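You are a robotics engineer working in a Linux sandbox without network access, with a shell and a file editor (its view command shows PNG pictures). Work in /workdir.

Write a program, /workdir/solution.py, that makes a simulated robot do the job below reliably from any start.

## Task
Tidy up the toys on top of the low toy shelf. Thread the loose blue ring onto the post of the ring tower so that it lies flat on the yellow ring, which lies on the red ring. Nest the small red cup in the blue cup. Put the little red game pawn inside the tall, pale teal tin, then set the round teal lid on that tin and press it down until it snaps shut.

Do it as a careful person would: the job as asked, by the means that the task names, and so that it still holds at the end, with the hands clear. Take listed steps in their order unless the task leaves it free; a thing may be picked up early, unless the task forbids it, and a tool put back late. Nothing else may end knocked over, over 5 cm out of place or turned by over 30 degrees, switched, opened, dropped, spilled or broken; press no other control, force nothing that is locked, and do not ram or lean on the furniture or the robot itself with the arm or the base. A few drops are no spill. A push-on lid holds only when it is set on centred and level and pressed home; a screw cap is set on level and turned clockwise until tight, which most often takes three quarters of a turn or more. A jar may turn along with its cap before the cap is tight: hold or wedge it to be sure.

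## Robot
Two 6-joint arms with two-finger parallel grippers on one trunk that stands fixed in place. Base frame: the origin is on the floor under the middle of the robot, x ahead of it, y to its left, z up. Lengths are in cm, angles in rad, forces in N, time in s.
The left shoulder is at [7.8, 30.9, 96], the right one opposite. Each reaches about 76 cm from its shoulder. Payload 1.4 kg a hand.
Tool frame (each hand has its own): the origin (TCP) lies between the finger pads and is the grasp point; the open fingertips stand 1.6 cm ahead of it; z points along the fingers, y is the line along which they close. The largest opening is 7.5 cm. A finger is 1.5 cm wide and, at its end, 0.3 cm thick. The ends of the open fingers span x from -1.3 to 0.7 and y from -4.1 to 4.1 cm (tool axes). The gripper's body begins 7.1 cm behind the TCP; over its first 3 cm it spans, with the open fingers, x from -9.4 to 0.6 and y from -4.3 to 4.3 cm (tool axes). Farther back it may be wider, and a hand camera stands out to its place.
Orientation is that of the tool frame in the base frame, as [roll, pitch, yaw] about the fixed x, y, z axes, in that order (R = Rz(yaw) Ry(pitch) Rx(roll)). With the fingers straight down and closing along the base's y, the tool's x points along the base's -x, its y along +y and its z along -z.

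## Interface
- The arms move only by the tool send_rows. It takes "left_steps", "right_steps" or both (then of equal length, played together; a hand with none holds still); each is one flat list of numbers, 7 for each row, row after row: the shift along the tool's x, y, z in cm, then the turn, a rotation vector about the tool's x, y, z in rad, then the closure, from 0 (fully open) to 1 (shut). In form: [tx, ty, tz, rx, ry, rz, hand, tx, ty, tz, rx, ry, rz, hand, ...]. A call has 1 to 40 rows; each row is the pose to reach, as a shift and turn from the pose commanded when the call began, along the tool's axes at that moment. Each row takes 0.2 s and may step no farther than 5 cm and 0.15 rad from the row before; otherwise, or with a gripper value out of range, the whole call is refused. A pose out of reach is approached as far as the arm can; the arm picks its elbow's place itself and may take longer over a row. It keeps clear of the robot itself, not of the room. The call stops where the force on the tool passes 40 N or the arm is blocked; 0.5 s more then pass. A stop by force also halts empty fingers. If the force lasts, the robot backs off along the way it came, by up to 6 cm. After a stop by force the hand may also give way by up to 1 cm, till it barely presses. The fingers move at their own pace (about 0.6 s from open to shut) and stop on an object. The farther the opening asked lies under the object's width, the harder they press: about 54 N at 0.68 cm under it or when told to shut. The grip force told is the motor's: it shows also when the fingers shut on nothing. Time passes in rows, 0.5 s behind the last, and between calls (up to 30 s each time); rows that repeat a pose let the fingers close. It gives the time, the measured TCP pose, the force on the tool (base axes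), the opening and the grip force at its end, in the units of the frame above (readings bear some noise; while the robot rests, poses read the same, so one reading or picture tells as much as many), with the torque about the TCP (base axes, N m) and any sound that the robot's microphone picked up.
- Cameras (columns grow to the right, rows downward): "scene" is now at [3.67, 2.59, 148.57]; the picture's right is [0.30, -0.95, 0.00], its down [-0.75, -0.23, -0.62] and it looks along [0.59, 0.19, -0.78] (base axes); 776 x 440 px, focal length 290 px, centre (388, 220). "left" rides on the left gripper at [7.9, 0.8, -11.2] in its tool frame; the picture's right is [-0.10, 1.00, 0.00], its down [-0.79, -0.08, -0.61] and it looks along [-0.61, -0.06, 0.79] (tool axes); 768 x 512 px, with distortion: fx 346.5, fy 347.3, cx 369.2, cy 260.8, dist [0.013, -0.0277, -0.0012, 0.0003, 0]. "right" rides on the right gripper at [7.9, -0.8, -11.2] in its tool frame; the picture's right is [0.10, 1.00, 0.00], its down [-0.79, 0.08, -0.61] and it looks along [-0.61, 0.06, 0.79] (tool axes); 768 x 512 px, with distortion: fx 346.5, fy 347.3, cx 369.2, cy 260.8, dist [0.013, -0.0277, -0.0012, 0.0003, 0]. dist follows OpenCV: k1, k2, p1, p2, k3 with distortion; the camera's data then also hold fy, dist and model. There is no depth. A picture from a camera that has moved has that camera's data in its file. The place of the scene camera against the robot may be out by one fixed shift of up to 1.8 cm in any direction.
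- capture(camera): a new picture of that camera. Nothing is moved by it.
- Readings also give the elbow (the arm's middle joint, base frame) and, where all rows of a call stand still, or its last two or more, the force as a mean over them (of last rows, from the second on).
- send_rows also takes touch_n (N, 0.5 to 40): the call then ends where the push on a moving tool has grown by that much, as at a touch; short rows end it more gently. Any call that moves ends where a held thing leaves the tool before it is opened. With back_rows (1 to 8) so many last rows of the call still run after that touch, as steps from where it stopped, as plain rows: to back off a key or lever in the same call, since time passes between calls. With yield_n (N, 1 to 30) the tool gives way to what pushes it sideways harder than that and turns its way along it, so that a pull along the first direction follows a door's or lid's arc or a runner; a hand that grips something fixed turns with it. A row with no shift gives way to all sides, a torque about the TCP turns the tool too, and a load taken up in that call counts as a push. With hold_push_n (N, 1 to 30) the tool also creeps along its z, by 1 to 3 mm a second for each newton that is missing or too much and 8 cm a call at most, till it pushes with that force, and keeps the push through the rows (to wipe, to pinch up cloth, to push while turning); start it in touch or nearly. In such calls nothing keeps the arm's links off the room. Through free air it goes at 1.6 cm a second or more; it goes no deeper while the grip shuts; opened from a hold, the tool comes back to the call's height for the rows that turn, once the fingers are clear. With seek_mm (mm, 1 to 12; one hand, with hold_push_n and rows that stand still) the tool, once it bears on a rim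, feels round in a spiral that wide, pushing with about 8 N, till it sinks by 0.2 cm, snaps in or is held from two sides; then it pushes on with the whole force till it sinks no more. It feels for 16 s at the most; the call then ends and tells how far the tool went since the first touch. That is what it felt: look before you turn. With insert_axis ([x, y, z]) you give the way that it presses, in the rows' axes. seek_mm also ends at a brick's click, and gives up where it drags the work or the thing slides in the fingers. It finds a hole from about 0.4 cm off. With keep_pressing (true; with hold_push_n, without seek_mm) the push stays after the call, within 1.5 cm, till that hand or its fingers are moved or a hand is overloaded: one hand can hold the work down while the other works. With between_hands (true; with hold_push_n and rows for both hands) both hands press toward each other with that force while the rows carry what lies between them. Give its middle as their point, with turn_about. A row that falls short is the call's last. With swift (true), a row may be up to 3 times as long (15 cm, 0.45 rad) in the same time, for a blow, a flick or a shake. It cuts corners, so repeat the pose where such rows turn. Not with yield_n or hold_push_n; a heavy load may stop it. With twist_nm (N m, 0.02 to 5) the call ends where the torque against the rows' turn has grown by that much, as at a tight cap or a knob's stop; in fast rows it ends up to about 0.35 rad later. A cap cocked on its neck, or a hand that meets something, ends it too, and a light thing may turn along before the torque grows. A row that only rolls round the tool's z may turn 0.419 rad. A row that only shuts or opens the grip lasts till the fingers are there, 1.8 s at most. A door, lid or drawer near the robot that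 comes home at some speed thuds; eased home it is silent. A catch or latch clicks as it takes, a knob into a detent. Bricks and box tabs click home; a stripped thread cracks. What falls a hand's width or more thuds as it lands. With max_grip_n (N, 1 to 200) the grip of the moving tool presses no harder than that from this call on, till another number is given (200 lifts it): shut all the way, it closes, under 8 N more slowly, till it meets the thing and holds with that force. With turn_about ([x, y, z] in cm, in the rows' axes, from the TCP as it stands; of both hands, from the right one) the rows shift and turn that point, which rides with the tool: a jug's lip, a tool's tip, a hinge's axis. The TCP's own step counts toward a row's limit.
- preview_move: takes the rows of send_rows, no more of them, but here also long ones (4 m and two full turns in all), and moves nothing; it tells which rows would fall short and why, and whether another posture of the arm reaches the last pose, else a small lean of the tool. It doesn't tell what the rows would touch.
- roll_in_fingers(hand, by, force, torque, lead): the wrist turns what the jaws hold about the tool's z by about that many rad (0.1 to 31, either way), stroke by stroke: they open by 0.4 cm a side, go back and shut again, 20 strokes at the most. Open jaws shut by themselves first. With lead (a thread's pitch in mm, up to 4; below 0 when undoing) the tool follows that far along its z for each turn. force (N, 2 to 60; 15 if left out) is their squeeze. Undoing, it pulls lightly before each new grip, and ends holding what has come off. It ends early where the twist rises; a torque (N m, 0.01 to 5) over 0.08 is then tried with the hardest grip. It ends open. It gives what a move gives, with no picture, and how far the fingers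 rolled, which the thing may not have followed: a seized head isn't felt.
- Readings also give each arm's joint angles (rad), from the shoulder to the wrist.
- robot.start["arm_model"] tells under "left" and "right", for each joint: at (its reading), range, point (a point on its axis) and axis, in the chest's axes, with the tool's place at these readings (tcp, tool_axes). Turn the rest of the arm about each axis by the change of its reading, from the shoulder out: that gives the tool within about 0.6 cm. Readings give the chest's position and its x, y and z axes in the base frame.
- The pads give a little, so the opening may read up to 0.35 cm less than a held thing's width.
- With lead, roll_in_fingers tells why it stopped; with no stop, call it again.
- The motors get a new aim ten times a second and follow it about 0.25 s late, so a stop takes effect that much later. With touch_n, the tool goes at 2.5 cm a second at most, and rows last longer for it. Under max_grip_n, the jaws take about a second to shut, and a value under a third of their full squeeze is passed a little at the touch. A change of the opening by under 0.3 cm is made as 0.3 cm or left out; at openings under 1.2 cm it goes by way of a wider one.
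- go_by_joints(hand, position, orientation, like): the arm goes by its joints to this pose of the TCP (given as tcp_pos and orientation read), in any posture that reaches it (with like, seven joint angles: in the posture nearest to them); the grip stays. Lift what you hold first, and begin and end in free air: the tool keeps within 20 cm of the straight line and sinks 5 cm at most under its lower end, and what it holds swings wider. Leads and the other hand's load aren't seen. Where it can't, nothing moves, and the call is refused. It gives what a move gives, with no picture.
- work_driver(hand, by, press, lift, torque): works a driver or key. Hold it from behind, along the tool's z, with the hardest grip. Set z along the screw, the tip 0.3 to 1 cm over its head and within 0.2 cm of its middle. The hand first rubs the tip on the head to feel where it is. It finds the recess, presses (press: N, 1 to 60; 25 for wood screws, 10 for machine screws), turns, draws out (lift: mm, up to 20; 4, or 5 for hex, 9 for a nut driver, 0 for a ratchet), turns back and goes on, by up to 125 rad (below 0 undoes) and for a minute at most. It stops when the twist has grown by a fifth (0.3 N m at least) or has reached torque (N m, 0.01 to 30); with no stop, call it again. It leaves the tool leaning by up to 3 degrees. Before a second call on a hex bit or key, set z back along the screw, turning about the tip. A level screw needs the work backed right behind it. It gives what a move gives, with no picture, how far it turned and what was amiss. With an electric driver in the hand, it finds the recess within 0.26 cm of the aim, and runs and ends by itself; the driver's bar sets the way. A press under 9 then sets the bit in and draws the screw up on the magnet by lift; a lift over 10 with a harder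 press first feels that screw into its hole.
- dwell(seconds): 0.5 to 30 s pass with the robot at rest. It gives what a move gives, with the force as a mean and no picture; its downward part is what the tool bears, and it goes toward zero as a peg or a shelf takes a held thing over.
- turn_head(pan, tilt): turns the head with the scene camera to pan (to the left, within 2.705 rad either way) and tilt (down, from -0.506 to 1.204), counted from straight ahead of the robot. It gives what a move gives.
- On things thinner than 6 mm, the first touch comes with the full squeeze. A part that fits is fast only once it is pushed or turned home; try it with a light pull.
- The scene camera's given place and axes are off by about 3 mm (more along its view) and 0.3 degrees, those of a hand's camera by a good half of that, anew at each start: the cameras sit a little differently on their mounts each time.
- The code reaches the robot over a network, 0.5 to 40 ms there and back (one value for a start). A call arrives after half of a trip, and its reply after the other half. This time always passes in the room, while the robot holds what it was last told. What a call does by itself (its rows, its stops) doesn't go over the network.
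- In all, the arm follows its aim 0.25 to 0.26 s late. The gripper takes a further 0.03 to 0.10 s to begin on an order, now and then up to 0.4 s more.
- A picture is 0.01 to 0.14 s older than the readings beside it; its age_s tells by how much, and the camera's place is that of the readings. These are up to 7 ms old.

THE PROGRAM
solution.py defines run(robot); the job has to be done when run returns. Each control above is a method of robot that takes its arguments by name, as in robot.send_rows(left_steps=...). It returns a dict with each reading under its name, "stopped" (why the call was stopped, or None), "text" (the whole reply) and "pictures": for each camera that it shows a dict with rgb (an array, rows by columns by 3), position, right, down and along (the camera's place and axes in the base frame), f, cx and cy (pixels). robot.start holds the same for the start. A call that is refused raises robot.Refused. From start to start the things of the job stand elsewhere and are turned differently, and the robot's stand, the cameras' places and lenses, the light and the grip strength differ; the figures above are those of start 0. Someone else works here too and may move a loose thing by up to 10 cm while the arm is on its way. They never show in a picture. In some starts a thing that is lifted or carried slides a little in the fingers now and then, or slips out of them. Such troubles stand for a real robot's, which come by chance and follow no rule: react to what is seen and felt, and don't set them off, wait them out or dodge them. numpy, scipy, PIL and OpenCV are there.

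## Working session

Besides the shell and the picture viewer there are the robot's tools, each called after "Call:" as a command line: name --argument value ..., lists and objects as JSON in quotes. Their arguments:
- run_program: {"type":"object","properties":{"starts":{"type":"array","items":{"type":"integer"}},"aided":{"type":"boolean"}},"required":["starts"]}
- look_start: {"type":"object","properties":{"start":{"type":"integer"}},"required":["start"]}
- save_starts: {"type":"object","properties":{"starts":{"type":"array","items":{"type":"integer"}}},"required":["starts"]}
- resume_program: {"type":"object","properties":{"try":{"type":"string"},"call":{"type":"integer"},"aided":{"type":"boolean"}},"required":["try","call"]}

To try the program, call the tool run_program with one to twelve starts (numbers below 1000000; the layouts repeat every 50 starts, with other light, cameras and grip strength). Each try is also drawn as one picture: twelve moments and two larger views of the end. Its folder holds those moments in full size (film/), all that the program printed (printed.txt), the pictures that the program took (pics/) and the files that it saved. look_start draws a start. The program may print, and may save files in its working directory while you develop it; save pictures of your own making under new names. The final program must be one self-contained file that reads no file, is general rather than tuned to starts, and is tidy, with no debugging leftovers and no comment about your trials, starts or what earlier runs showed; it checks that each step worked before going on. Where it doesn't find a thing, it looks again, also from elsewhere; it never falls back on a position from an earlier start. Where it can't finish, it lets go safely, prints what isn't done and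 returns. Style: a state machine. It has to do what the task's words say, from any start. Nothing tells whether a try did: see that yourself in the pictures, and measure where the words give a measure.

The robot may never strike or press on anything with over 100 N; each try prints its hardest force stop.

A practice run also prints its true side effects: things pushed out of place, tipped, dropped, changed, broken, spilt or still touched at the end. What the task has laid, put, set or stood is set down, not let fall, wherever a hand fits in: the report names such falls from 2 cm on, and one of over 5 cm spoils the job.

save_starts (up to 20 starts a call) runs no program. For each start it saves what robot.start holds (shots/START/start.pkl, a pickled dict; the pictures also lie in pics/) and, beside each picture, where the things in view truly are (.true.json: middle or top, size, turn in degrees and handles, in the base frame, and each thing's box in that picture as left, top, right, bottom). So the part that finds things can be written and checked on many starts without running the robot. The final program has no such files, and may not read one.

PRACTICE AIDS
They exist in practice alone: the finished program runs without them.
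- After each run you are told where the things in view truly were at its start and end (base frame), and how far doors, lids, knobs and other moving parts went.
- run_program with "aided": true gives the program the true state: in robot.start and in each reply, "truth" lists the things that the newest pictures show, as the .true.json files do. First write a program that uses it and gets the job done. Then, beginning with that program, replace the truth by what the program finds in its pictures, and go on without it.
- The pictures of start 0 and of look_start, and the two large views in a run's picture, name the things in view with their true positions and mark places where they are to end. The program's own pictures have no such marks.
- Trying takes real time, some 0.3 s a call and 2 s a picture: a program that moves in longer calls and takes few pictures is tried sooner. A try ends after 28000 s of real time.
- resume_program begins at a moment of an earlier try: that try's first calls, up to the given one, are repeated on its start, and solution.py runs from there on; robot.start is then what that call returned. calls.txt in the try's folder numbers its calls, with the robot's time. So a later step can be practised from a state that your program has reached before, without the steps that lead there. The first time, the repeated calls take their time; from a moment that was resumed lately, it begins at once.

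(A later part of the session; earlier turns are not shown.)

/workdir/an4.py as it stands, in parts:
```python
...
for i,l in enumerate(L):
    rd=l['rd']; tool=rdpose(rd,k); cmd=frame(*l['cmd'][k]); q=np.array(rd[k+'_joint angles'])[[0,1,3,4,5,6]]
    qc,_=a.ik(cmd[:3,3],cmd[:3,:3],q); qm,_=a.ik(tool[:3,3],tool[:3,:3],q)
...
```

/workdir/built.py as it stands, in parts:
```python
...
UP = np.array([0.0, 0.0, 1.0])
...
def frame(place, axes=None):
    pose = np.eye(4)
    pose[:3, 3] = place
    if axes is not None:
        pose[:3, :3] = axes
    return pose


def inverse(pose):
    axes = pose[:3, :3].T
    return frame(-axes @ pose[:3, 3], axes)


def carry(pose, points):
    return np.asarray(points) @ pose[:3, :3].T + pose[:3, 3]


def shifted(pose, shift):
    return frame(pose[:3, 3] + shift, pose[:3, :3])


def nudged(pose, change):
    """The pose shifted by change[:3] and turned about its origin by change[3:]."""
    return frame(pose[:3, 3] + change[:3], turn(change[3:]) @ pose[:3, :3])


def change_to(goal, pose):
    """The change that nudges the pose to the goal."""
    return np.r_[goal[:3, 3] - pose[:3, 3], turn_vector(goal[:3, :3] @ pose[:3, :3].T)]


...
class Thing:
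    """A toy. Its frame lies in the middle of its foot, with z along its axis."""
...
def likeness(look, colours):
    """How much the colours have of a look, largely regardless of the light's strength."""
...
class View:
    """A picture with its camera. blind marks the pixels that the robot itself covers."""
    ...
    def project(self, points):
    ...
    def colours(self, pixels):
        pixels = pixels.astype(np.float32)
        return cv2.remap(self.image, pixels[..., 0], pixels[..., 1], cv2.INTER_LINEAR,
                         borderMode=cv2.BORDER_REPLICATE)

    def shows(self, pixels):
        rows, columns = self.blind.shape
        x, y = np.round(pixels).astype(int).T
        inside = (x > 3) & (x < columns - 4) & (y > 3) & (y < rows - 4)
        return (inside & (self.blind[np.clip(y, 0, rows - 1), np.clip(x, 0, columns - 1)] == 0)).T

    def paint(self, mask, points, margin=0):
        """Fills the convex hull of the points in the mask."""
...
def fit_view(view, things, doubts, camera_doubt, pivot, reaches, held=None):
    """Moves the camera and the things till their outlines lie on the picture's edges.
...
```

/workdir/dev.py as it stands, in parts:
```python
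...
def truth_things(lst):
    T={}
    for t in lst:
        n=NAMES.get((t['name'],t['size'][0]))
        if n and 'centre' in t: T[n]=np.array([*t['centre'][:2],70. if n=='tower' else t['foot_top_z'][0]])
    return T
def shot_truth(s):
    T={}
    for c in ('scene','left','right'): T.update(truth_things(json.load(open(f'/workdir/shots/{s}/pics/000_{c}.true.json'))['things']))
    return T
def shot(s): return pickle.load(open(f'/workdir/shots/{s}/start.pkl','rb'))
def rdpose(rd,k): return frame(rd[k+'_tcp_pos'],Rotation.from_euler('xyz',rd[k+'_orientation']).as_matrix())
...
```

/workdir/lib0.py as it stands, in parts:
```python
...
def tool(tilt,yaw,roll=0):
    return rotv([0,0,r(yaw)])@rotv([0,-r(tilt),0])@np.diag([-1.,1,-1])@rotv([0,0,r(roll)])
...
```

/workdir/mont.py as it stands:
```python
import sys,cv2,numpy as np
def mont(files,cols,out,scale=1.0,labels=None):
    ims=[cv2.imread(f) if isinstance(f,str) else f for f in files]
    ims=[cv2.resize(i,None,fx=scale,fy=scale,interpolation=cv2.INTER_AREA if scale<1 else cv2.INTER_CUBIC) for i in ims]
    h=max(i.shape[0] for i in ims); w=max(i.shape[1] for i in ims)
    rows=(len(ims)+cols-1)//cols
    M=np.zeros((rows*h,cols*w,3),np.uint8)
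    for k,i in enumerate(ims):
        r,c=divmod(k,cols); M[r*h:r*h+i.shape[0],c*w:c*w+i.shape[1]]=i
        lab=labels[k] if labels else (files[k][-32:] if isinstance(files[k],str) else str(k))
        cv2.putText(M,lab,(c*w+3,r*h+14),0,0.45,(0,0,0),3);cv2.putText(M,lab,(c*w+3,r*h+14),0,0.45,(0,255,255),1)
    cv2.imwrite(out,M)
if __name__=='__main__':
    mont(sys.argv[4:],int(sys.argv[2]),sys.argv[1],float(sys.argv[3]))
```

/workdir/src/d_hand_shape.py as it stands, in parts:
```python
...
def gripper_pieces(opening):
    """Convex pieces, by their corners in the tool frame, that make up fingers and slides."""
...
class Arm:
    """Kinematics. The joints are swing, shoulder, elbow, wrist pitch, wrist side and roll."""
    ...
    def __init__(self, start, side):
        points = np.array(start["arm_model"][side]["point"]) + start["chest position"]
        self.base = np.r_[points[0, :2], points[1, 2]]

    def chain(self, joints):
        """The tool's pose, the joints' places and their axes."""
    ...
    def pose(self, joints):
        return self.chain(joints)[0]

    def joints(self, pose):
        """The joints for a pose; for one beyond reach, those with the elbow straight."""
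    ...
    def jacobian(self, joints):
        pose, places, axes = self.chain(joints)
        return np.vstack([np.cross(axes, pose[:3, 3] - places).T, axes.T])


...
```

```bash
cd /workdir; cat > an6.py <<'E'
from dev import *
for s in (1,13,12):
    log=pickle.load(open(f'runs/007_start{s}/log.pkl','rb'))
    print(s)
    for i,e in enumerate(log):
        o=[]
        for t in e['truth']:
            if 'plant' in t['name'] or t['name']=='tea caddy': o.append((t['name'],t.get('centre'),t.get('turn_deg',t.get('turn'))))
        print(i,e['cam'],e['rd']['t'],o)
print(log[0]['truth'])
E
python an6.py
```

```text
1
0 scene 5.5 [('tea caddy', [63.7, -9.6, 76.4], None), ('leafy plant', [50.3, 49.8, 85.2], None)]
1 left 12.9 [('tea caddy', [63.7, -9.6, 76.4], None), ('leafy plant', [50.3, 49.8, 85.2], None)]
2 left 17.3 [('tea caddy', [63.7, -9.6, 76.4], None), ('leafy plant', [50.3, 49.8, 85.2], None)]
3 left 22.5 [('tea caddy', [63.7, -9.6, 76.4], None)]
4 left 28.7 [('tea caddy', [63.7, -9.6, 76.4], None), ('leafy plant', [50.3, 49.8, 85.2], None)]
5 left 33.9 [('tea caddy', [63.7, -9.6, 76.4], None)]
6 left 38.2 [('tea caddy', [63.7, -9.6, 76.4], None)]
7 right 53.8 [('tea caddy', [63.7, -9.6, 76.4], None), ('leafy plant', [49.6, 50.3, 85.2], None)]
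8 right 58.4 [('tea caddy', [63.7, -9.6, 76.4], None), ('leafy plant', [49.6, 50.3, 85.2], None)]
9 right 63.0 [('tea caddy', [63.7, -9.6, 76.4], None), ('leafy plant', [49.6, 50.3, 85.2], None)]
10 right 68.8 [('tea caddy', [63.7, -9.6, 76.4], None), ('leafy plant', [49.6, 50.3, 85.2], None)]
11 right 73.6 [('tea caddy', [63.7, -9.6, 76.4], None), ('leafy plant', [49.6, 50.3, 85.2], None)]
12 right 77.6 [('tea caddy', [63.7, -9.6, 76.4], None), ('leafy plant', [49.6, 50.3, 85.2], None)]
13
0 scene 5.3 [('tea caddy', [55.4, -13.2, 76.4], None), ('leafy plant', [45.3, 49.8, 85.2], None)]
1 left 12.8 [('tea caddy', [55.4, -13.2, 76.4], None), ('leafy plant', [45.3, 49.8, 85.2], None)]
2 left 17.0 [('tea caddy', [55.4, -13.2, 76.4], None), ('leafy plant', [45.3, 49.8, 85.2], None)]
3 left 22.0 [('tea caddy', [55.4, -13.2, 76.4], None)]
4 left 28.2 [('tea caddy', [55.4, -13.2, 76.4], None), ('leafy plant', [45.3, 49.8, 85.2], None)]
5 left 33.1 [('tea caddy', [55.4, -13.2, 76.4], None)]
6 left 37.1 [('tea caddy', [55.4, -13.2, 76.4], None)]
7 right 51.6 [('tea caddy', [55.4, -13.2, 76.4], None), ('leafy plant', [44.4, 50.5, 85.2], None)]
8 right 56.1 [('tea caddy', [55.4, -13.2, 76.4], None), ('leafy plant', [44.4, 50.5, 85.2], None)]
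9 right 60.5 [('tea caddy', [55.4, -13.2, 76.4], None), ('leafy plant', [44.4, 50.5, 85.2], None)]
10 right 66.1 [('tea caddy', [55.4, -13.2, 76.4], None), ('leafy plant', [44.4, 50.5, 85.2], None)]
11 right 70.5 [('tea caddy', [55.4, -13.2, 76.4], None), ('leafy plant', [44.4, 50.5, 85.2], None)]
12 right 74.4 [('tea caddy', [55.4, -13.2, 76.4], None), ('leafy plant', [44.4, 50.5, 85.2], None)]
12
0 scene 6.1 [('tea caddy', [63.4, 1.5, 76.4], None), ('leafy plant', [50.3, 59.8, 85.2], None)]
1 left 12.6 [('tea caddy', [63.4, 1.5, 76.4], None), ('leafy plant', [50.3, 59.8, 85.2], None)]
2 left 17.1 [('tea caddy', [63.4, 1.5, 76.4], None), ('leafy plant', [50.3, 59.8, 85.2], None)]
3 left 22.5 [('tea caddy', [63.4, 1.5, 76.4], None)]
4 left 28.8 [('tea caddy', [63.4, 1.5, 76.4], None), ('leafy plant', [50.3, 59.8, 85.2], None)]
5 left 34.0 [('tea caddy', [63.4, 1.5, 76.4], None)]
6 left 38.2 [('tea caddy', [63.4, 1.5, 76.4], None)]
7 right 53.1 [('tea caddy', [63.4, 1.5, 76.4], None), ('leafy plant', [50.3, 59.8, 85.2], None)]
8 right 57.9 [('tea caddy', [63.4, 1.5, 76.4], None), ('leafy plant', [50.3, 59.8, 85.2], None)]
9 right 63.8 [('tea caddy', [63.4, 1.5, 76.4], None), ('leafy plant', [50.3, 59.8, 85.2], None)]
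10 right 68.6 [('tea caddy', [55.2, 2.0, 76.4], None), ('leafy plant', [50.3, 59.8, 85.2], None)]
11 right 72.6 [('tea caddy', [55.2, 2.0, 76.4], None), ('leafy plant', [50.3, 59.8, 85.2], None)]
[{'name': 'tower ring', 'centre': [43.4, 16.6, 70.9], 'size': [6.4, 6.4, 1.8], 'yaw': 16.0, 'tilt': 0, 'foot_top_z': [70.0, 71.8]}, {'name': 'tower ring', 'centre': [56.2, 27.0, 74.3], 'size': [7.8, 7.8, 1.8], 'yaw': -180.0, 'tilt': 0, 'foot_top_z': [73.4, 75.2]}, {'name': 'stacking cup', 'centre': [65.3, 13.9, 72.0], 'size': [5.2, 5.2, 4.0], 'yaw': 162.0, 'tilt': 0, 'foot_top_z': [70.0, 74.0]}, {'name': 'stacking cup', 'top': [44.9, 5.3, 70.5], 'size': [3.5, 3.5], 'yaw': 130.0}, {'name': 'game pawn', 'centre': [44.4, -11.3, 72.1], 'size': [2.6, 2.6, 4.3], 'yaw': -132.0, 'tilt': 0, 'foot_top_z': [70.0, 74.3]}, {'name': 'tea caddy', 'centre': [63.4, 1.5, 76.4], 'size': [10.0, 10.0, 12.8], 'yaw': 99.0, 'tilt': 0, 'foot_top_z': [70.0, 82.8]}, {'name': 'leafy plant', 'centre': [50.3, 59.8, 85.2], 'size': [27.3, 33.5, 30.5], 'yaw': 180.0, 'tilt': 0, 'foot_top_z': [70.0, 100.5]}]
```

```bash
cd /workdir; cat > an7.py <<'E'
from dev import *
import itertools
np.set_printoptions(precision=1,suppress=True,linewidth=170)
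def blind(v,tool,op):
    for p in gripper_pieces(op): v.paint(v.blind,carry(tool,p),8)
def fit(e,T,guess=None):
    k=e['cam']; tool=rdpose(e['rd'],k); v=View(e['pic']); blind(v,tool,7.5); cam0=v.pose.copy(); mount=inverse(tool)@cam0
    best=None
    starts=[np.zeros(6)] if guess is None else [guess,np.zeros(6)]
    starts+=[np.r_[0,0,0,a,b,0] for a in(-.07,0,.07) for b in (-.07,0,.07) if a or b]
    for g in starts:
        v.pose=nudged(tool,g)@mount; things=[Thing(n,frame(p)) for n,p in T.items()]
        m=fit_view(v,things,{t.name:np.r_[.04,.04,.01,.001,.001,.001] for t in things},np.r_[2,2,2,.1,.1,.1],tool[:3,3],[40,30,20,12,8,5,3,3])
        c=sum(x.confirmed for x in m.values()); ex=sum(x.expected for x in m.values())
        if best is None or c>best[0]: best=(c,ex,v.pose@inverse(mount),sum(x.share>.5 and x.expected>10 for x in m.values()))
        if c>0.75*ex and best[3]>=3: break
    return best,tool
out=[]
for s in (0,1,3,5,10,12,13,14,22,29,35,38):
    log=pickle.load(open(f'runs/007_start{s}/log.pkl','rb')); st=shot(s); T=shot_truth(s); g=None; last=None
    for e in log[1:]:
        T.update(truth_things(e['truth'])); k=e['cam']; arm=Arm(st,k)
        if k!=last: g=None
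        last=k
        (c,ex,true,n),tool=fit(e,T,g); g=change_to(true,tool)
        q=arm.joints(tool); dq=np.linalg.solve(arm.jacobian(q),g)
        out.append((s,k,q,g,c,ex,n,e['way'],arm.base))
        print(s,k[0],c,ex,n,np.round(q,2)[:4].tolist(),g[:3],np.degrees(g[3:]),'dq',np.degrees(dq),flush=True)
pickle.dump(out,open('err007.pkl','wb'))
E
time python an7.py > an7.txt; head -50 an7.txt
```

```text
0 l 202 213 6 [-0.38, 0.32, 1.63, 1.02] [-0.1 -0.1  0.3] [ 0.7 -0.1  3.3] dq [-0.5 -0.1 -0.4  0.7  1.4 -3.6]
0 l 373 384 6 [-0.36, 0.5, 1.46, 0.75] [-0.2 -0.2  0.1] [-0.1  0.4  3.1] dq [-0.5  0.1 -0.6  0.8  1.2 -3.3]
0 l 249 267 5 [-0.48, 0.63, 1.31, 0.75] [-0.2 -0.  -0.1] [0.7 1.2 3.3] dq [-0.5  0.3 -0.6  0.7  1.7 -3.5]
0 l 397 444 5 [-0.44, 0.58, 1.41, 0.6] [-0.1 -0.2  0.1] [-0.6 -0.4  2.8] dq [-0.5  0.  -0.2  0.5  1.4 -3.2]
0 l 266 305 4 [-0.56, 1.03, 0.8, 0.49] [-0.2  0.  -0.2] [-0.6  1.4  3. ] dq [-0.2  0.4 -0.8  1.2  1.5 -3.2]
0 r 415 457 6 [0.58, 0.72, 1.05, 1.12] [-0.4  1.4  0.3] [ 2.  -5.1 -2.6] dq [ 2.1 -5.5  8.9 -8.8 -2.3  4.3]
0 r 421 451 5 [0.34, 0.67, 1.2, 0.74] [-0.3  0.8  1. ] [ 1.6 -5.1 -3. ] dq [ 1.4 -5.6  8.8 -8.5 -2.5  3.7]
0 r 377 404 5 [0.11, 0.76, 1.1, 0.78] [-0.4  0.4  0.9] [ 0.2 -4.3 -2.6] dq [ 0.9 -6.7 11.1 -9.9 -1.9  3.1]
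0 r 220 258 4 [0.49, 0.87, 0.96, 0.71] [-0.4  1.1  1.1] [ 2.7 -5.2 -2.7] dq [ 1.6 -5.8 10.  -8.7 -2.4  3.7]
0 r 208 237 3 [0.3, 0.75, 1.3, 0.25] [-0.6  0.8  1.5] [ 2.3 -4.8 -2.6] dq [ 1.4 -5.3  8.8 -8.8 -2.5  3.3]
0 r 95 136 1 [0.29, 0.76, 1.41, 0.01] [-0.7  0.7  1.7] [ 2.5 -4.9 -2.5] dq [ 1.2 -4.7  8.2 -8.9 -2.5  3. ]
1 l 170 179 5 [-0.45, 0.12, 1.89, 0.96] [-0.   0.5 -0.1] [0.3 1.3 0.7] dq [ 1.1  0.7 -0.4  1.1 -0.4  0.3]
1 l 412 458 7 [-0.41, 0.28, 1.76, 0.66] [-0.1  0.4 -0.3] [0.4 1.6 0.7] dq [ 0.6  1.  -1.   1.6 -0.2 -0.2]
1 l 238 280 5 [-0.54, 0.43, 1.62, 0.65] [ 0.3  0.7 -0.3] [0.9 1.7 0.7] dq [ 1.   1.5 -2.   2.5 -0.3  0.2]
1 l 352 420 4 [-0.5, 0.37, 1.73, 0.49] [-0.1  0.3 -0.4] [0.6 1.4 0.3] dq [ 0.3  0.9 -0.8  1.5 -0.2 -0.1]
1 l 191 254 3 [-0.57, 0.73, 1.35, 0.24] [ 0.1  0.7 -0.8] [1.1 1.8 0.5] dq [ 0.7  1.1 -1.4  2.3 -0.1  0.1]
1 l 154 214 2 [-0.6, 0.91, 1.16, 0.09] [ 0.3  0.6 -1. ] [1.2 1.8 0.1] dq [ 0.7  1.6 -2.2  2.7 -0.5  0.3]
1 r 382 439 6 [0.7, 0.6, 1.22, 1.05] [ 0.3 -0.7 -0.4] [-2.7  1.   0.5] dq [-0.4  2.1 -2.7  3.1 -1.1 -1.2]
1 r 368 420 5 [0.43, 0.52, 1.44, 0.65] [ 0.2 -0.5 -0.6] [-2.1  2.   0.3] dq [-0.3  2.5 -3.2  3.5 -0.7 -1. ]
1 r 341 386 5 [0.18, 0.56, 1.44, 0.64] [ 0.2 -0.1 -0.6] [-1.4  2.4  0.3] dq [ 0.1  2.9 -4.3  4.2 -0.8 -0.6]
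1 r 306 376 4 [0.58, 0.7, 1.26, 0.58] [ 0.3 -0.8 -0.7] [-2.5  2.  -0. ] dq [-0.7  2.5 -3.6  3.7 -0.5 -1.2]
1 r 308 368 3 [0.38, 0.6, 1.55, 0.15] [ 0.3 -0.6 -0.8] [-2.   2.  -0.1] dq [-0.4  2.2 -3.2  3.6 -0.5 -1.1]
1 r 199 264 3 [0.36, 0.62, 1.64, -0.1] [ 0.3 -0.2 -1.1] [-2.   2.2 -0.1] dq [-0.   2.2 -3.1  3.7 -0.7 -0.8]
3 l 207 225 5 [-0.3, 0.01, 2.0, 0.96] [-0.1  0.   0.2] [ 1.5  0.2 -1.2] dq [-0.9  0.2 -0.6  1.   1.3  0.5]
3 l 358 380 6 [-0.3, 0.19, 1.88, 0.64] [-0.2  0.2  0.1] [ 1.9  0.3 -0.9] dq [-0.6  0.2 -0.6  1.2  1.4  1. ]
3 l 240 276 5 [-0.45, 0.3, 1.79, 0.6] [ 0.1  0.3 -0. ] [ 2.1 -0.3 -0.5] dq [-0.5  0.5 -1.   1.5  1.8  1. ]
3 l 387 429 5 [-0.41, 0.27, 1.86, 0.46] [-0.1  0.1 -0.1] [ 2.3  0.7 -0.8] dq [-0.6  0.7 -1.1  1.7  1.4  1.2]
3 l 264 296 4 [-0.52, 0.56, 1.61, 0.13] [-0.1  0.3 -0.2] [ 2.6  0.2 -0.3] dq [-0.3  0.5 -1.2  2.2  1.5  1.6]
3 l 195 214 2 [-0.56, 0.72, 1.48, -0.05] [ 0.1  0.4 -0.6] [ 2.8 -0.  -0.4] dq [-0.   0.7 -1.   1.7  1.   2.2]
3 r 388 421 5 [0.81, 0.66, 1.13, 1.09] [-0.4  0.4  0.3] [-1.3 -2.6  0. ] dq [ 1.8 -1.2  1.3 -1.  -3.1  1. ]
3 r 368 394 4 [0.54, 0.52, 1.44, 0.65] [-0.4  0.2  0.4] [-1.5 -1.9 -0.9] dq [ 1.4 -1.4  1.7 -1.1 -3.2  0.8]
3 r 296 318 5 [0.28, 0.53, 1.48, 0.63] [-0.3  0.1  0.2] [-2.  -1.3 -0.6] dq [ 1.1 -1.5  1.7 -1.1 -2.8  0.5]
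3 r 328 372 3 [0.67, 0.71, 1.22, 0.59] [-0.6  0.4  0.4] [-1.1 -2.1 -0.5] dq [ 1.6 -1.4  2.3 -1.7 -2.9  0.5]
3 r 328 366 3 [0.47, 0.59, 1.55, 0.15] [-0.5  0.2  0.4] [-1.1 -1.5 -1.2] dq [ 1.2 -1.4  2.  -1.4 -2.9  0.3]
3 r 270 299 3 [0.45, 0.6, 1.66, -0.1] [-0.5  0.2  0.3] [-0.9 -1.3 -1.4] dq [ 1.2 -1.2  1.9 -1.4 -2.9  0.3]
5 l 264 278 6 [-0.25, 0.23, 1.75, 0.99] [-0.4 -0.4  0.5] [-1.3 -3.8  3.5] dq [-0.5 -4.6  4.4 -3.9  0.4 -4. ]
5 l 405 450 6 [-0.26, 0.39, 1.61, 0.71] [-0.7 -0.5  0.8] [-2.  -3.8  3.1] dq [-0.7 -5.2  6.4 -5.4  0.7 -3.9]
5 l 332 363 7 [-0.39, 0.49, 1.52, 0.67] [-0.9 -0.4  0.7] [-1.8 -2.5  2.8] dq [-1.  -4.8  6.6 -5.9  1.  -3.9]
5 l 333 366 4 [-0.36, 0.47, 1.58, 0.54] [-0.7 -0.6  0.8] [-2.9 -4.4  2.7] dq [-0.9 -4.9  6.9 -6.1  0.9 -3.9]
5 l 180 203 3 [-0.55, 0.65, 1.47, 0.18] [-1.2 -0.2  1.1] [-3.4 -2.3  2.3] dq [-0.9 -4.8  7.8 -6.7  1.2 -3.4]
5 l 135 153 2 [-0.58, 0.83, 1.29, 0.03] [-1.2 -0.2  1. ] [-3.5 -1.8  1.2] dq [-0.7 -4.6  8.4 -7.3  0.5 -2.7]
5 r 417 441 6 [0.75, 0.62, 1.2, 1.07] [ 0.4  0.7 -0.1] [-1.1 -2.4  2.4] dq [ 1.3  0.7 -0.9 -0.8 -2.1 -1.8]
5 r 439 465 6 [0.48, 0.52, 1.45, 0.64] [0.5 0.3 0.3] [-1.9 -2.1  1.7] dq [ 0.9  0.3 -0.8 -0.5 -1.8 -2.1]
5 r 312 326 4 [0.22, 0.55, 1.46, 0.63] [0.5 0.5 0.3] [-2.  -2.4  1.7] dq [ 1.3 -0.1 -0.3 -0.8 -2.  -1.6]
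5 r 431 466 5 [0.62, 0.71, 1.24, 0.59] [ 0.3 -0.   0.3] [-2.2 -1.5  1.4] dq [ 0.5  0.1 -0.3 -0.6 -1.7 -2.5]
5 r 353 383 4 [0.41, 0.59, 1.55, 0.14] [0.3 0.3 0.5] [-2.4 -2.1  1. ] dq [ 0.9 -0.  -0.5 -0.4 -1.9 -2.3]
5 r 301 331 3 [0.4, 0.61, 1.66, -0.1] [0.2 0.2 0.5] [-2.5 -1.9  0.6] dq [ 0.8 -0.1 -0.4 -0.3 -1.9 -2.4]
10 l 211 224 4 [-0.24, 0.27, 1.7, 1.0] [-0.1  0.7  0.1] [1.5 3.5 4. ] dq [ 0.9  2.8 -3.7  4.7  1.1 -3. ]
10 l 388 419 6 [-0.25, 0.44, 1.55, 0.73] [-0.3  0.6 -0.4] [0.7 3.7 4.3] dq [ 0.4  2.4 -3.4  4.7  1.4 -3.6]
10 l 451 483 7 [-0.39, 0.53, 1.46, 0.7] [-0.3  0.9 -0.6] [1.8 4.9 4.1] dq [ 0.7  2.7 -4.1  5.8  1.3 -3.3]
real	0m23.318s
user	0m24.968s
sys	0m0.112s
```

```bash
cd /workdir; cat > an8.py <<'E'
from dev import *
from scipy.optimize import least_squares
np.set_printoptions(precision=2,suppress=True,linewidth=170)
out=pickle.load(open('err007.pkl','rb'))
out=[o for o in out if o[4]>0.6*o[5] and o[6]>=2]; print(len(out))
keys=sorted({(o[0],o[1]) for o in out})
def mk(base):
    a=Arm.__new__(Arm); a.base=base; return a
def tau(a,q):
    pose,pl,ax=a.chain(q); cs=[(pl[1]+pl[2])/2,(pl[2]+pl[3])/2,(pl[3]+pl[4])/2,pl[5]+6*ax[5]]; ms=[1.2,1.0,0.4,0.9]
    t=np.zeros(6)
    for j in range(1,6):
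        for i,(c,m) in enumerate(zip(cs,ms)):
            if i>=min(j-1,3): t[j]+=ax[j]@np.cross(c-pl[j],-UP*m*9.8/100)
    return t
W=np.r_[1/.1,1/.1,1/.1,1/.005,1/.005,1/.005]
for mode in ('none','sag','sag+back'):
    def res(x):
        r=[]
        for s,k,q,g,c,ex,n,way,base in out:
            a=mk(base); d=x[12+6*keys.index((s,k)):][:6].copy()
            if mode!='none': d+=x[:6]*tau(a,q)
            if mode=='sag+back': d+=x[6:12]*way
            r.append(change_to(nudged(a.pose(q),g),a.pose(q+d))*W)
        return np.r_[np.concatenate(r),x[:12]*1e-1]
    f=least_squares(res,np.zeros(12+6*len(keys)),loss='soft_l1',max_nfev=8)
    r=f.fun[:-12].reshape(-1,6)/W
    print(mode,f.cost,'sag',f.x[:6]*1000,'back',f.x[6:12]*1000,'rms',r.std(0)[:3],np.degrees(r.std(0)[3:]),'max',np.abs(r).max(0)[:3],np.degrees(np.abs(r).max(0)[3:]))
    D=f.x[12:].reshape(-1,6)
    print(np.degrees(D.mean(0)),np.degrees(D.std(0)))
print(np.degrees(D)); print(np.corrcoef(D.T))
for (s,k),d in zip(keys,D):
    st=shot(s); a=Arm(st,k); q=a.joints(rdpose(st,k)); c=change_to(a.pose(q+d+f.x[:6]*tau(a,q)),a.pose(q)); print(s,k,q,c[:3],np.degrees(c[3:]))
E
time python an8.py
```

```text
140
none 1296.4072184096517 sag [0. 0. 0. 0. 0. 0.] back [0. 0. 0. 0. 0. 0.] rms [0.34 0.23 0.38] [0.81 1.2  0.88] max [1.48 0.62 1.55] [3.48 3.67 3.24]
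[ 0.35  0.19  0.03  0.52 -0.35 -0.37] [0.61 0.98 0.45 0.83 1.21 1.98]
sag 2667.641821677823 sag [ 0.    0.6  -0.61 11.3   0.6  -0.  ] back [ 0. -0. -0. -0.  0.  0.] rms [0.41 0.29 0.28] [1.84 1.73 2.21] max [1.12 1.04 1.02] [5.08 4.78 5.39]
[ 0.14 -0.04 -0.01  0.04 -0.   -0.05] [0.28 0.44 0.33 0.21 0.14 0.21]
sag+back 2671.7708786288777 sag [ 0.    0.5  -0.31 10.99  0.63  0.  ] back [-4.23 -1.03 -3.11 -2.96 -3.28  2.08] rms [0.43 0.26 0.28] [1.8  1.73 2.27] max [1.21 0.97 1.06] [4.91 4.79 5.42]
[ 0.12 -0.04 -0.01  0.04 -0.01 -0.05] [0.29 0.43 0.33 0.21 0.14 0.21]
[[-0.14 -0.37 -0.22 -0.01 -0.03 -0.22]
 [ 0.36 -0.58 -0.36 -0.17  0.12  0.21]
 [ 0.61  0.48  0.3   0.19  0.19  0.01]
 [-0.34  0.64  0.35  0.18 -0.16 -0.22]
 [ 0.2  -0.19 -0.11  0.03  0.22  0.33]
 [ 0.29 -0.51 -0.27 -0.07 -0.16  0.03]
 [-0.35 -0.65 -0.41 -0.21 -0.17 -0.24]
 [ 0.09 -0.44 -0.55 -0.35 -0.13 -0.3 ]
 [ 0.55  0.42  0.47  0.41  0.21 -0.17]
 [-0.17 -0.25 -0.13  0.01  0.21  0.01]
 [ 0.05 -0.21 -0.01  0.09  0.15  0.31]
 [-0.03  0.21 -0.04 -0.15 -0.18 -0.21]
 [ 0.06 -0.15 -0.35 -0.19  0.27  0.28]
 [ 0.18 -0.04 -0.23 -0.2  -0.07 -0.29]
 [ 0.05 -0.21  0.1   0.33 -0.07  0.14]
 [-0.2   0.42  0.45  0.39 -0.15 -0.17]
 [ 0.09 -0.46 -0.2  -0.06 -0.03 -0.24]
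 [ 0.26 -0.53 -0.33 -0.14 -0.08  0.14]
 [ 0.22 -0.05 -0.03  0.15 -0.07  0.13]
 [-0.32  0.71  0.39  0.19 -0.12 -0.25]
 [ 0.7   0.52  0.38  0.17  0.04 -0.15]
 [-0.12  0.31  0.34  0.21 -0.12 -0.31]
 [ 0.44  0.51  0.63  0.39 -0.04 -0.15]
 [ 0.38 -0.5  -0.33 -0.14  0.03  0.22]]
[[ 1.    0.04  0.11  0.11  0.45  0.3 ]
 [ 0.04  1.    0.91  0.72 -0.05 -0.39]
 [ 0.11  0.91  1.    0.92 -0.02 -0.3 ]
 [ 0.11  0.72  0.92  1.    0.05 -0.1 ]
 [ 0.45 -0.05 -0.02  0.05  1.    0.6 ]
 [ 0.3  -0.39 -0.3  -0.1   0.6   1.  ]]
0 left [0.46 0.11 1.56 1.47 0.01 0.46] [ 0.11 -0.04  0.2 ] [ 0.2  -0.48  0.07]
0 right [ 0.5   0.21  1.44  1.51 -0.01  0.5 ] [0.05 0.29 0.34] [ 0.61 -0.85  0.15]
1 left [0.49 0.1  1.57 1.46 0.01 0.49] [-0.27  0.23 -0.32] [-0.33  1.01  0.61]
1 right [0.47 0.15 1.51 1.48 0.01 0.46] [ 0.02 -0.24 -0.44] [-0.7   1.05 -0.12]
3 left [-0.49  0.19  1.46  1.49 -0.01 -0.49] [0.12 0.14 0.07] [ 0.11 -0.26 -0.12]
3 right [0.68 0.12 1.54 1.48 0.01 0.68] [0.02 0.13 0.28] [ 0.37 -0.7   0.26]
5 left [0.54 0.09 1.59 1.46 0.01 0.54] [ 0.29 -0.08  0.37] [ 0.46 -1.11 -0.11]
5 right [ 0.48  0.18  1.45  1.49 -0.01  0.48] [0.28 0.13 0.34] [ 0.45 -1.15  0.38]
10 left [-0.5   0.22  1.42  1.49 -0.01 -0.5 ] [-0.04  0.39 -0.4 ] [0.85 1.13 0.73]
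10 right [ 0.69  0.14  1.52  1.48 -0.01  0.69] [0.07 0.03 0.13] [ 0.35 -0.1  -0.18]
12 left [0.64 0.08 1.6  1.46 0.01 0.64] [-0.05  0.07  0.07] [ 0.16  0.04 -0.25]
12 right [ 0.71  0.18  1.47  1.49 -0.    0.71] [ 0.15  0.03 -0.14] [-0.2  -0.04  0.18]
13 left [-0.01  0.08  1.59  1.47  0.01  0.  ] [0.23 0.12 0.15] [ 0.26 -0.62 -0.22]
13 right [0.44 0.1  1.56 1.48 0.01 0.44] [0.15 0.12 0.05] [ 0.1  -0.4   0.47]
14 left [-0.73  0.23  1.4   1.5   0.01 -0.73] [-0.11  0.11  0.03] [ 0.16  0.29 -0.09]
14 right [0.19 0.12 1.54 1.48 0.01 0.19] [-0.21 -0.19 -0.34] [-0.39  1.29 -0.04]
22 left [-0.7   0.17  1.48  1.49  0.   -0.7 ] [ 0.09 -0.05  0.24] [-0.43 -0.46  0.33]
22 right [0.7  0.16 1.5  1.48 0.01 0.69] [0.05 0.18 0.31] [ 0.53 -0.76  0.12]
29 left [-0.52  0.24  1.4   1.5  -0.01 -0.51] [ 0.04  0.09 -0.01] [0.02 0.18 0.09]
29 right [ 0.5   0.21  1.43  1.48 -0.01  0.51] [ 0.01 -0.24 -0.52] [-0.78  1.17 -0.07]
35 left [-0.76  0.28  1.35  1.51 -0.   -0.75] [ 0.21  0.32 -0.46] [0.84 0.85 0.85]
35 right [ 0.49  0.19  1.45  1.49 -0.    0.49] [-0.07 -0.17 -0.31] [-0.57  0.8   0.19]
38 left [-0.68  0.12  1.54  1.47 -0.01 -0.68] [-0.09  0.31 -0.46] [0.99 1.28 0.6 ]
38 right [0.44 0.1  1.56 1.48 0.01 0.44] [0.06 0.24 0.29] [ 0.42 -0.79  0.16]
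real	0m59.324s
user	1m0.357s
sys	0m0.040s
```

```bash
cd /workdir; cat > an8.py <<'E'
from dev import *
np.set_printoptions(precision=2,suppress=True,linewidth=170)
out=pickle.load(open('err007.pkl','rb'))
out=[o for o in out if o[4]>0.6*o[5] and o[6]>=2]; print(len(out))
keys=sorted({(o[0],o[1]) for o in out})
def mk(base):
    a=Arm.__new__(Arm); a.base=base; return a
def tau(a,q):
    pose,pl,ax=a.chain(q); cs=[(pl[1]+pl[2])/2,(pl[2]+pl[3])/2,(pl[3]+pl[4])/2,pl[5]+6*ax[5]]; ms=[1.2,1.0,0.4,0.9]
    t=np.zeros(6)
    for j in range(1,6):
        for i,(c,m) in enumerate(zip(cs,ms)):
            if i>=min(j-1,3): t[j]+=ax[j]@np.cross(c-pl[j],-UP*m*9.8/100)
    return t
W=np.r_[1/.1,1/.1,1/.1,1/.005,1/.005,1/.005]
for mode in ('none','sag','sag+back+mount','sag+mount','sag+back'):
    x=np.zeros(12+9*len(keys))
    for it in range(5):
        A=[];b=[]
        for s,k,q,g,c,ex,n,way,base in out:
            a=mk(base); i=12+9*keys.index((s,k)); t=tau(a,q)*(mode!='none'); w=way*('back' in mode); d=x[i:i+6]+x[:6]*t+x[6:12]*w
            p=a.pose(q+d); R=p[:3,:3]*('mount' in mode); p=shifted(p,R@x[i+6:i+9])
            J=a.jacobian(q+d); row=np.zeros((6,len(x))); row[:,i:i+6]=J; row[:,:6]=J*t; row[:,6:12]=J*w; row[:3,i+6:i+9]=R
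            A.append(row*W[:,None]); b.append(change_to(nudged(a.pose(q),g),p)*W)
        A=np.vstack(A);b=np.concatenate(b); w=1/(1+(b/3)**2) if it>1 else np.ones(len(b))
        pr=np.r_[np.ones(12),np.tile(np.r_[np.ones(6)*25,np.ones(3)*25],len(keys))]
        x+=np.linalg.solve((A.T*w)@A+np.diag(pr),A.T@(w*b)-pr*x)
    r=b.reshape(-1,6)/W
    print(mode,'sag',x[:6]*1000,'back',x[6:12]*1000,'\n rms',r.std(0)[:3],np.degrees(r.std(0)[3:]),'max',np.abs(r).max(0)[:3],np.degrees(np.abs(r).max(0)[3:]))
    D=x[12:].reshape(-1,9)[:,:6]
    print(' ',np.degrees(D.mean(0)),np.degrees(D.std(0)),x[12:].reshape(-1,9)[:,6:].std(0))
print(np.corrcoef(D.T))
C=[]
for (s,k),d in zip(keys,D):
    st=shot(s); a=Arm(st,k); q=a.joints(rdpose(st,k)); c=change_to(a.pose(q+d+x[:6]*tau(a,q)),a.pose(q)); C.append(c); print(s,k,np.degrees(d),c[:3],np.degrees(c[3:]))
print(np.mean(C,0),np.std(C,0))
E
time python an8.py
```

```text
140
none sag [0. 0. 0. 0. 0. 0.] back [0. 0. 0. 0. 0. 0.] 
 rms [0.15 0.2  0.2 ] [0.22 0.27 0.24] max [0.79 0.65 0.99] [0.84 1.5  0.84]
  [ 0.44  0.41 -0.66  1.13 -0.67 -0.24] [0.88 2.33 3.39 3.38 2.   2.71] [0. 0. 0.]
sag sag [ 0.    1.43 -7.41 10.15  9.08 -0.  ] back [0. 0. 0. 0. 0. 0.] 
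 rms [0.15 0.2  0.18] [0.19 0.22 0.24] max [0.79 0.67 0.81] [0.64 1.   0.87]
  [ 0.44 -0.35  1.51  0.7  -0.67 -0.24] [0.88 2.29 3.36 3.35 2.   2.71] [0. 0. 0.]
sag+back+mount sag [ 0.    1.18 -4.33  9.19  6.31 -0.  ] back [-1.74 -0.67 -0.28 -0.3  -0.91 -0.45] 
 rms [0.1  0.14 0.09] [0.17 0.18 0.22] max [0.49 0.61 0.45] [0.64 0.98 0.95]
  [ 0.42 -0.23  0.66  0.69 -0.66 -0.24] [0.74 1.82 2.66 3.15 1.94 2.68] [0.27 0.15 0.23]
sag+mount sag [ 0.    1.25 -5.64  9.21  7.47 -0.  ] back [0. 0. 0. 0. 0. 0.] 
 rms [0.11 0.16 0.09] [0.18 0.18 0.24] max [0.53 0.64 0.41] [0.6  1.03 0.95]
  [ 0.45 -0.26  1.07  0.67 -0.67 -0.23] [0.76 1.82 2.66 3.15 1.95 2.68] [0.27 0.15 0.23]
sag+back sag [ 0.    1.31 -6.43 10.44  7.99 -0.  ] back [-1.68 -0.59 -0.2  -0.43 -0.82 -0.48] 
 rms [0.14 0.19 0.17] [0.19 0.21 0.22] max [0.74 0.57 0.8 ] [0.63 0.99 0.87]
  [ 0.42 -0.3   1.23  0.69 -0.67 -0.25] [0.87 2.29 3.36 3.35 1.99 2.72] [0. 0. 0.]
[[ 1.   -0.14  0.17 -0.14 -0.87  0.37]
 [-0.14  1.   -0.99  0.96  0.12 -0.26]
 [ 0.17 -0.99  1.   -0.97 -0.11  0.26]
 [-0.14  0.96 -0.97  1.    0.14 -0.25]
 [-0.87  0.12 -0.11  0.14  1.   -0.31]
 [ 0.37 -0.26  0.26 -0.25 -0.31  1.  ]]
0 left [-0.39 -0.49  1.21  0.55  1.41 -3.32] [-0.17 -0.08  0.28] [1.27 0.58 2.93]
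0 right [ 1.41 -5.94 10.28 -8.7  -2.46  3.41] [ 0.    0.24 -1.33] [ 0.74 -6.05 -2.09]
1 left [ 0.67  0.35  0.8   1.29 -0.23  0.08] [-0.29  0.12  0.08] [-0.78  0.95  0.59]
1 right [-0.29  1.68 -1.47  3.1  -0.76 -0.98] [ 0.17 -0.39  0.41] [-1.61  1.55  0.7 ]
3 left [-0.21 -0.12  0.99  1.06  1.24  1.4 ] [-0.05  0.43  0.12] [ 1.44  0.08 -1.61]
3 right [ 1.39 -1.97  3.47 -1.51 -2.96  0.52] [-0.05 -0.28 -0.24] [-1.47 -2.85  0.83]
5 left [-0.87 -5.25  8.14 -5.93  0.93 -3.66] [-0.2  -0.54 -0.79] [ 2.87 -3.34  2.83]
5 right [ 0.77 -0.63  1.5  -1.19 -1.81 -2.25] [ 0.51 -0.06  0.02] [-0.98 -2.17  2.96]
10 left [ 0.53  1.94 -1.84  4.51  0.97 -3.33] [-0.11  0.43  0.41] [2.56 2.53 3.83]
10 right [-0.73 -1.07  2.74 -0.97  2.17 -0.11] [-0.2   0.2  -0.07] [ 2.    0.99 -0.61]
12 left [ 0.1  -0.99  1.93  0.63 -0.58  5.26] [-0.26  0.04  0.15] [-0.65 -0.05 -5.16]
12 right [ 1.16  2.32 -3.36  3.61 -4.22 -2.81] [ 0.77 -0.42  0.64] [-4.13 -1.64  4.01]
13 left [-1.03  1.23 -0.97  1.77  3.69  2.63] [0.38 0.82 0.49] [ 3.69  0.82 -3.67]
13 right [ 0.52  0.06  1.36 -0.5  -0.53 -2.92] [ 0.27 -0.01 -0.14] [-0.36 -0.52  3.44]
14 left [ 0.82 -0.26  0.7   2.7  -1.27  1.61] [-0.53  0.66  0.49] [ 0.33  2.33 -0.77]
14 right [-0.05  1.49 -1.43  3.75 -0.47 -0.31] [-0.26 -0.24  0.6 ] [-0.94  2.44  0.27]
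22 left [-0.45 -2.61  3.74 -0.95  1.41 -3.8 ] [-0.32  0.24  0.06] [ 0.34 -1.7   3.37]
22 right [ 1.73 -2.23  3.86 -1.99 -4.    2.74] [ 0.06 -0.18 -0.32] [-1.92 -3.82 -1.07]
29 left [ 0.48 -0.04  0.93  0.88 -0.7   0.67] [-0.04  0.12  0.14] [-0.31  0.87 -0.19]
29 right [-0.58  5.06 -6.86  8.03  0.   -2.65] [ 0.23 -0.41  1.03] [-2.37  4.5   2.08]
35 left [ 1.35  1.1  -0.21  2.81 -1.25 -0.36] [0.01 0.45 0.13] [0.83 2.73 1.73]
35 right [ 0.09 -0.11  1.04  1.18 -0.39 -2.74] [-0.21 -0.4   0.13] [-0.83  0.65  2.83]
38 left [ 1.67  1.06  0.25  3.58 -1.79 -0.69] [-0.44  0.62  0.23] [0.9  3.98 2.4 ]
38 right [ 1.95 -1.66  2.66 -1.23 -4.44  5.65] [ 0.17  0.05 -0.06] [-3.18 -3.39 -3.76]
[-0.02  0.06  0.1  -0.   -0.    0.01] [0.3  0.37 0.47 0.03 0.05 0.04]
real	0m1.763s
user	0m3.412s
sys	0m0.056s
```

```bash
cd /workdir; cat > an9.py <<'E'
from dev import *
np.set_printoptions(precision=2,suppress=True,linewidth=170)
R=[];Q=[]
for s in (0,1,3,5,10,12,13,14,22,29,35,38):
    log=pickle.load(open(f'runs/007_start{s}/log.pkl','rb')); st=shot(s)
    for e in log[1:]:
        k=e['cam']; arm=Arm(st,k); j=e['rd'][k+'_joint angles']; m=1 if k=='right' else -1
        q=np.array([m*j[0],j[1],j[3],j[4],m*(np.pi/2-j[5]),m*j[6]])
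        R.append(change_to(arm.pose(q),rdpose(e['rd'],k))*[10,10,10,1000,1000,1000]); Q.append((q-arm.joints(rdpose(e['rd'],k)))*1000)
print(e['rd']); print(np.mean(R,0),np.std(R,0)); print(np.mean(Q,0),np.std(Q,0)); print(st['arm_model']['right']['range'],st['arm_model']['left']['range'],arm.base)
ims=[pickle.load(open(f'runs/007_start{s}/log.pkl','rb'))[0]['pic']['rgb'][60:330,100:680,::-1].copy() for s in (0,1,3,5,10,12,13,14,22,29,35,38)]
mont(ims,3,'v/parked.png',0.9)
E
python an9.py
```

```text
{'stopped': None, 't': 77.8, 'left_tcp_pos': [20.99, 40.29, 104.09], 'left_orientation': [3.14, 0.248, -2.55], 'left_ft_force': [0.4, 0.1, 0.3], 'left_wrist_torque': [-0.01, 0.01, -0.06], 'left_gripper_width': 7.5, 'left_grasp_force': 0.0, 'left_joint angles': [-0.6, -0.367, 0.0, 1.862, 1.396, 1.569, -0.009], 'left_elbow': [-0.12, 25.79, 120.71], 'right_tcp_pos': [53.51, -8.97, 89.49], 'right_orientation': [3.14, 0.972, -2.726], 'right_ft_force': [2.7, 1.6, -2.3], 'right_wrist_torque': [0.01, -0.02, 0.0], 'right_gripper_width': 7.5, 'right_grasp_force': 0.1, 'right_joint angles': [0.417, 0.435, 0.0, 1.93, -0.197, 1.571, 0.002], 'right_elbow': [17.99, -24.7, 119.89], "right joints allow a turn about the tool's z of": [2.094, -2.094], 'chest position': [0.0, 0.0, 96.01], 'chest axes': [[1.0, 0.0, 0.0], [0.0, 1.0, 0.0], [0.0, 0.0, 1.0]], 'head pan, tilt': [-0.002, 1.0], 'truth': [{'name': 'tower ring', 'centre': [41.4, 9.2, 70.9], 'size': [6.4, 6.4, 1.8], 'yaw': -146.0, 'tilt': 0, 'foot_top_z': [70.0, 71.8]}, {'name': 'tower ring', 'centre': [53.0, 19.3, 74.3], 'size': [7.8, 7.8, 1.8], 'yaw': 180.0, 'tilt': 0, 'foot_top_z': [73.4, 75.2]}, {'name': 'stacking cup', 'centre': [53.8, 6.0, 72.0], 'size': [5.2, 5.2, 4.0], 'yaw': 159.0, 'tilt': 0, 'foot_top_z': [70.0, 74.0]}, {'name':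 'stacking cup', 'top': [45.2, -4.8, 70.5], 'size': [3.5, 3.5], 'yaw': 157.0}, {'name': 'game pawn', 'centre': [43.9, -17.0, 72.1], 'size': [2.6, 2.6, 4.3], 'yaw': 127.0, 'tilt': 0, 'foot_top_z': [70.0, 74.3]}, {'name': 'tea caddy', 'centre': [57.6, -8.9, 76.4], 'size': [10.0, 10.0, 12.8], 'yaw': 95.0, 'tilt': 0, 'foot_top_z': [70.0, 82.8]}, {'name': 'stacking cup', 'centre': [45.2, -4.8, 72.1], 'size': [6.0, 6.0, 4.2], 'yaw': 157.0, 'tilt': 0, 'foot_top_z': [70.0, 74.2]}, {'name': 'tea caddy lid', 'centre': [56.0, -24.7, 71.7], 'size': [10.4, 10.4, 3.4], 'yaw': 180.0, 'tilt': 0, 'foot_top_z': [70.0, 73.4], 'handles': [[56.0, -24.7, 73.0]]}, {'name': 'tower ring', 'centre': [53.0, 19.3, 72.5], 'size': [9.2, 9.2, 1.8], 'yaw': 180.0, 'tilt': 0, 'foot_top_z': [71.6, 73.4]}, {'name': 'ring tower', 'centre': [53.0, 19.3, 76.0], 'size': [11.0, 11.0, 12.0], 'yaw': 180.0, 'tilt': 0, 'foot_top_z': [70.0, 82.0]}, {'name': 'leafy plant', 'centre': [50.3, 54.8, 85.2], 'size': [27.3, 33.5, 30.5], 'yaw': 180.0, 'tilt': 0, 'foot_top_z': [70.0, 100.5]}, {'name': 'crayon picture of flowers', 'centre': [69.1, 8.0, 128.0], 'size': [36.0, 1.8, 27.0], 'yaw': -90.0, 'tilt': 0, 'foot_top_z': [114.5, 141.5]}]}
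[-0.02  0.03  0.07  0.19 -0.2  -0.01] [0.28 0.32 0.42 0.85 1.12 1.05]
[-0.05 -0.4   0.4  -0.16  0.13  0.05] [0.72 1.05 1.77 1.6  0.93 0.87]
[[-2.58309, 3.01942], [-1.53589, 2.05949], [0.0, 0.0], [0.03491, 3.05433], [-1.53589, 1.53589], [0.03491, 3.10669], [-2.05949, 2.05949]] [[-2.58309, 3.01942], [-1.53589, 2.05949], [0.0, 0.0], [0.03491, 3.05433], [-1.53589, 1.53589], [0.03491, 3.10669], [-2.05949, 2.05949]] [  6.   -30.    96.01]
```

View /workdir/v/parked.png

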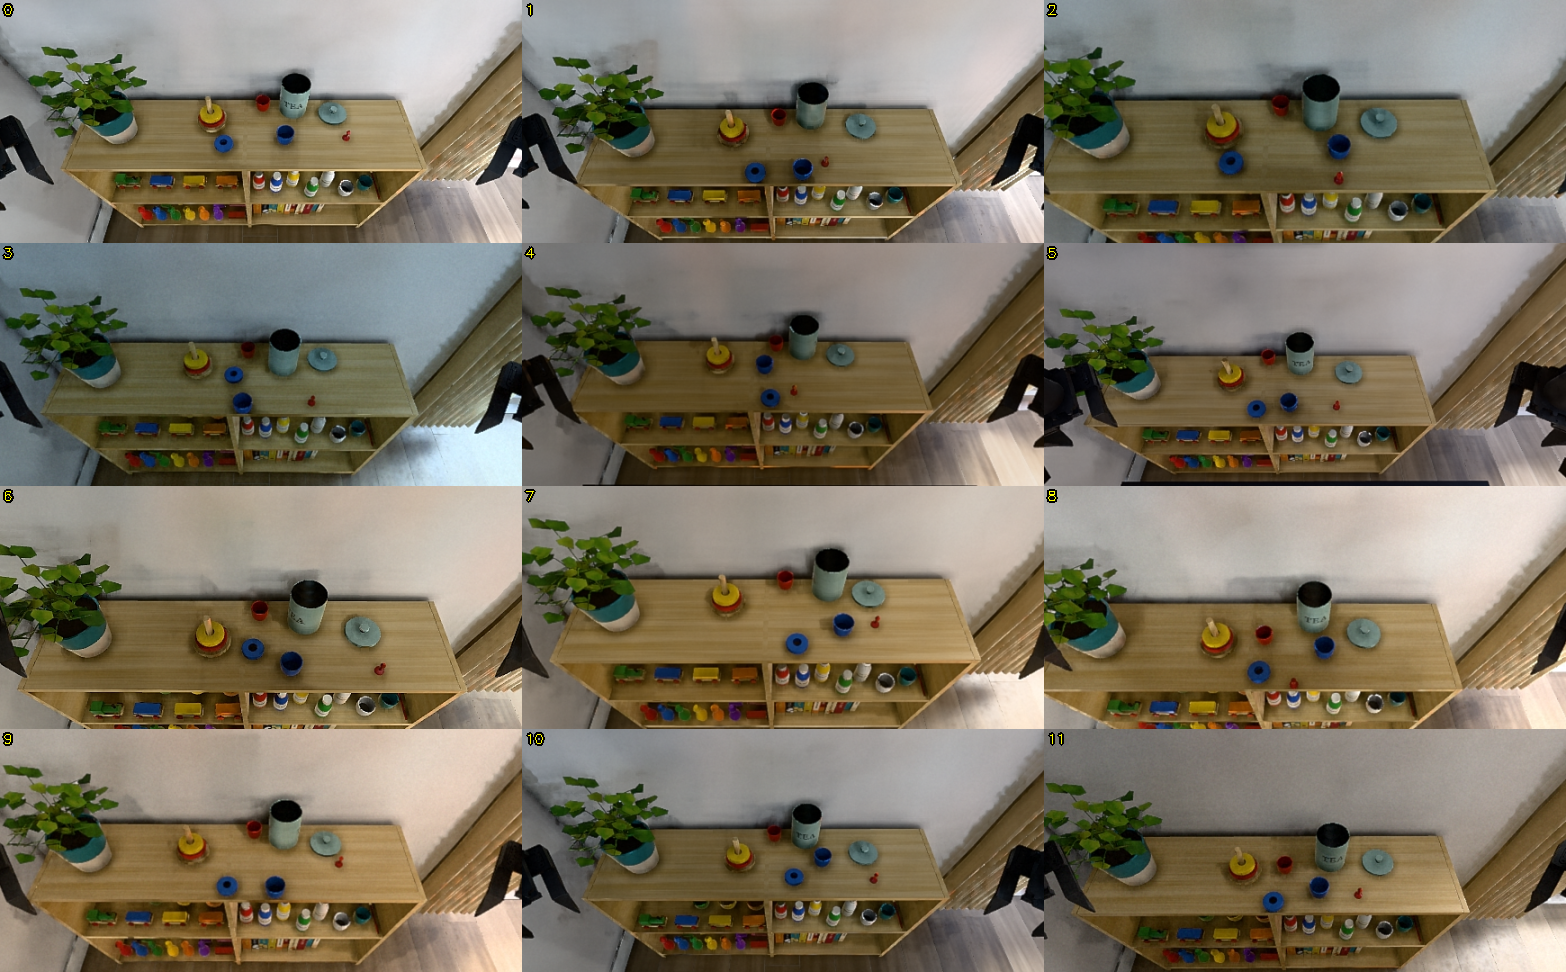

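```bash
cd /workdir; cat > an10.py <<'E'
from dev import *
np.set_printoptions(precision=2,suppress=True,linewidth=200)
ims=[]
for s in (0,1,3,5,10,12,13,14,22,29,35,38):
    log=pickle.load(open(f'runs/007_start{s}/log.pkl','rb')); v=View(log[0]['pic']); T=shot_truth(s)
    pl=[t for t in log[0]['truth'] if 'plant' in t['name']][0]['centre']
    xs=np.arange(20,90,0.5); ys=np.arange(-60,80,0.5)
    G=np.stack(np.broadcast_arrays(xs[:,None],ys[None],70.),-1); c=v.colours(v.project(G))
    ims.append(c[::-1,::-1,::-1].astype(np.uint8).copy())
    band=c[:,(ys>-25)&(ys<30)]; w=np.median(likeness('blue',band),1); d=w[2:]-w[:-2]; back=xs[1:-1][np.argmax(d*(xs[1:-1]>50))]
    wood=np.median(band[(xs>back-30)&(xs<back-5)].reshape(-1,3),0)
    br=np.median(np.log(band.sum(2)+30),1); d2=br[2:]-br[:-2]; fr=xs[1:-1][np.argmax(d2*(xs[1:-1]<back-20))]
    hw=[]
    for e in (log[1],[e for e in log if e['cam']=='right'][0]):
        h=View(e['pic']); g=G[(xs>back-30)&(xs<back-5)][:,(ys>-25)&(ys<30)].reshape(-1,3); p=h.project(g); cc=np.median(h.colours(p[h.shows(p)][None])[0],0); hw.append(cc/cc[1])
    print(s,'back',back,'true~',pl[0]+19.7,'front',fr,back-fr,'wood',wood,wood/wood[1],hw,pl)
mont(ims,3,'v/ortho.png',1.8)
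E
python an10.py
```

```text
Traceback (most recent call last):
  File "/workdir/an10.py", line 6, in <module>
    pl=[t for t in log[0]['truth'] if 'plant' in t['name']][0]['centre']
       ~~~~~~~~~~~~~~~~~~~~~~~~~~~~~~~~~~~~~~~~~~~~~~~~~~~~^^^
IndexError: list index out of range
```

View /workdir/v/ortho.png

```text
The path /workdir/v/ortho.png does not exist. Please provide a valid path.
```

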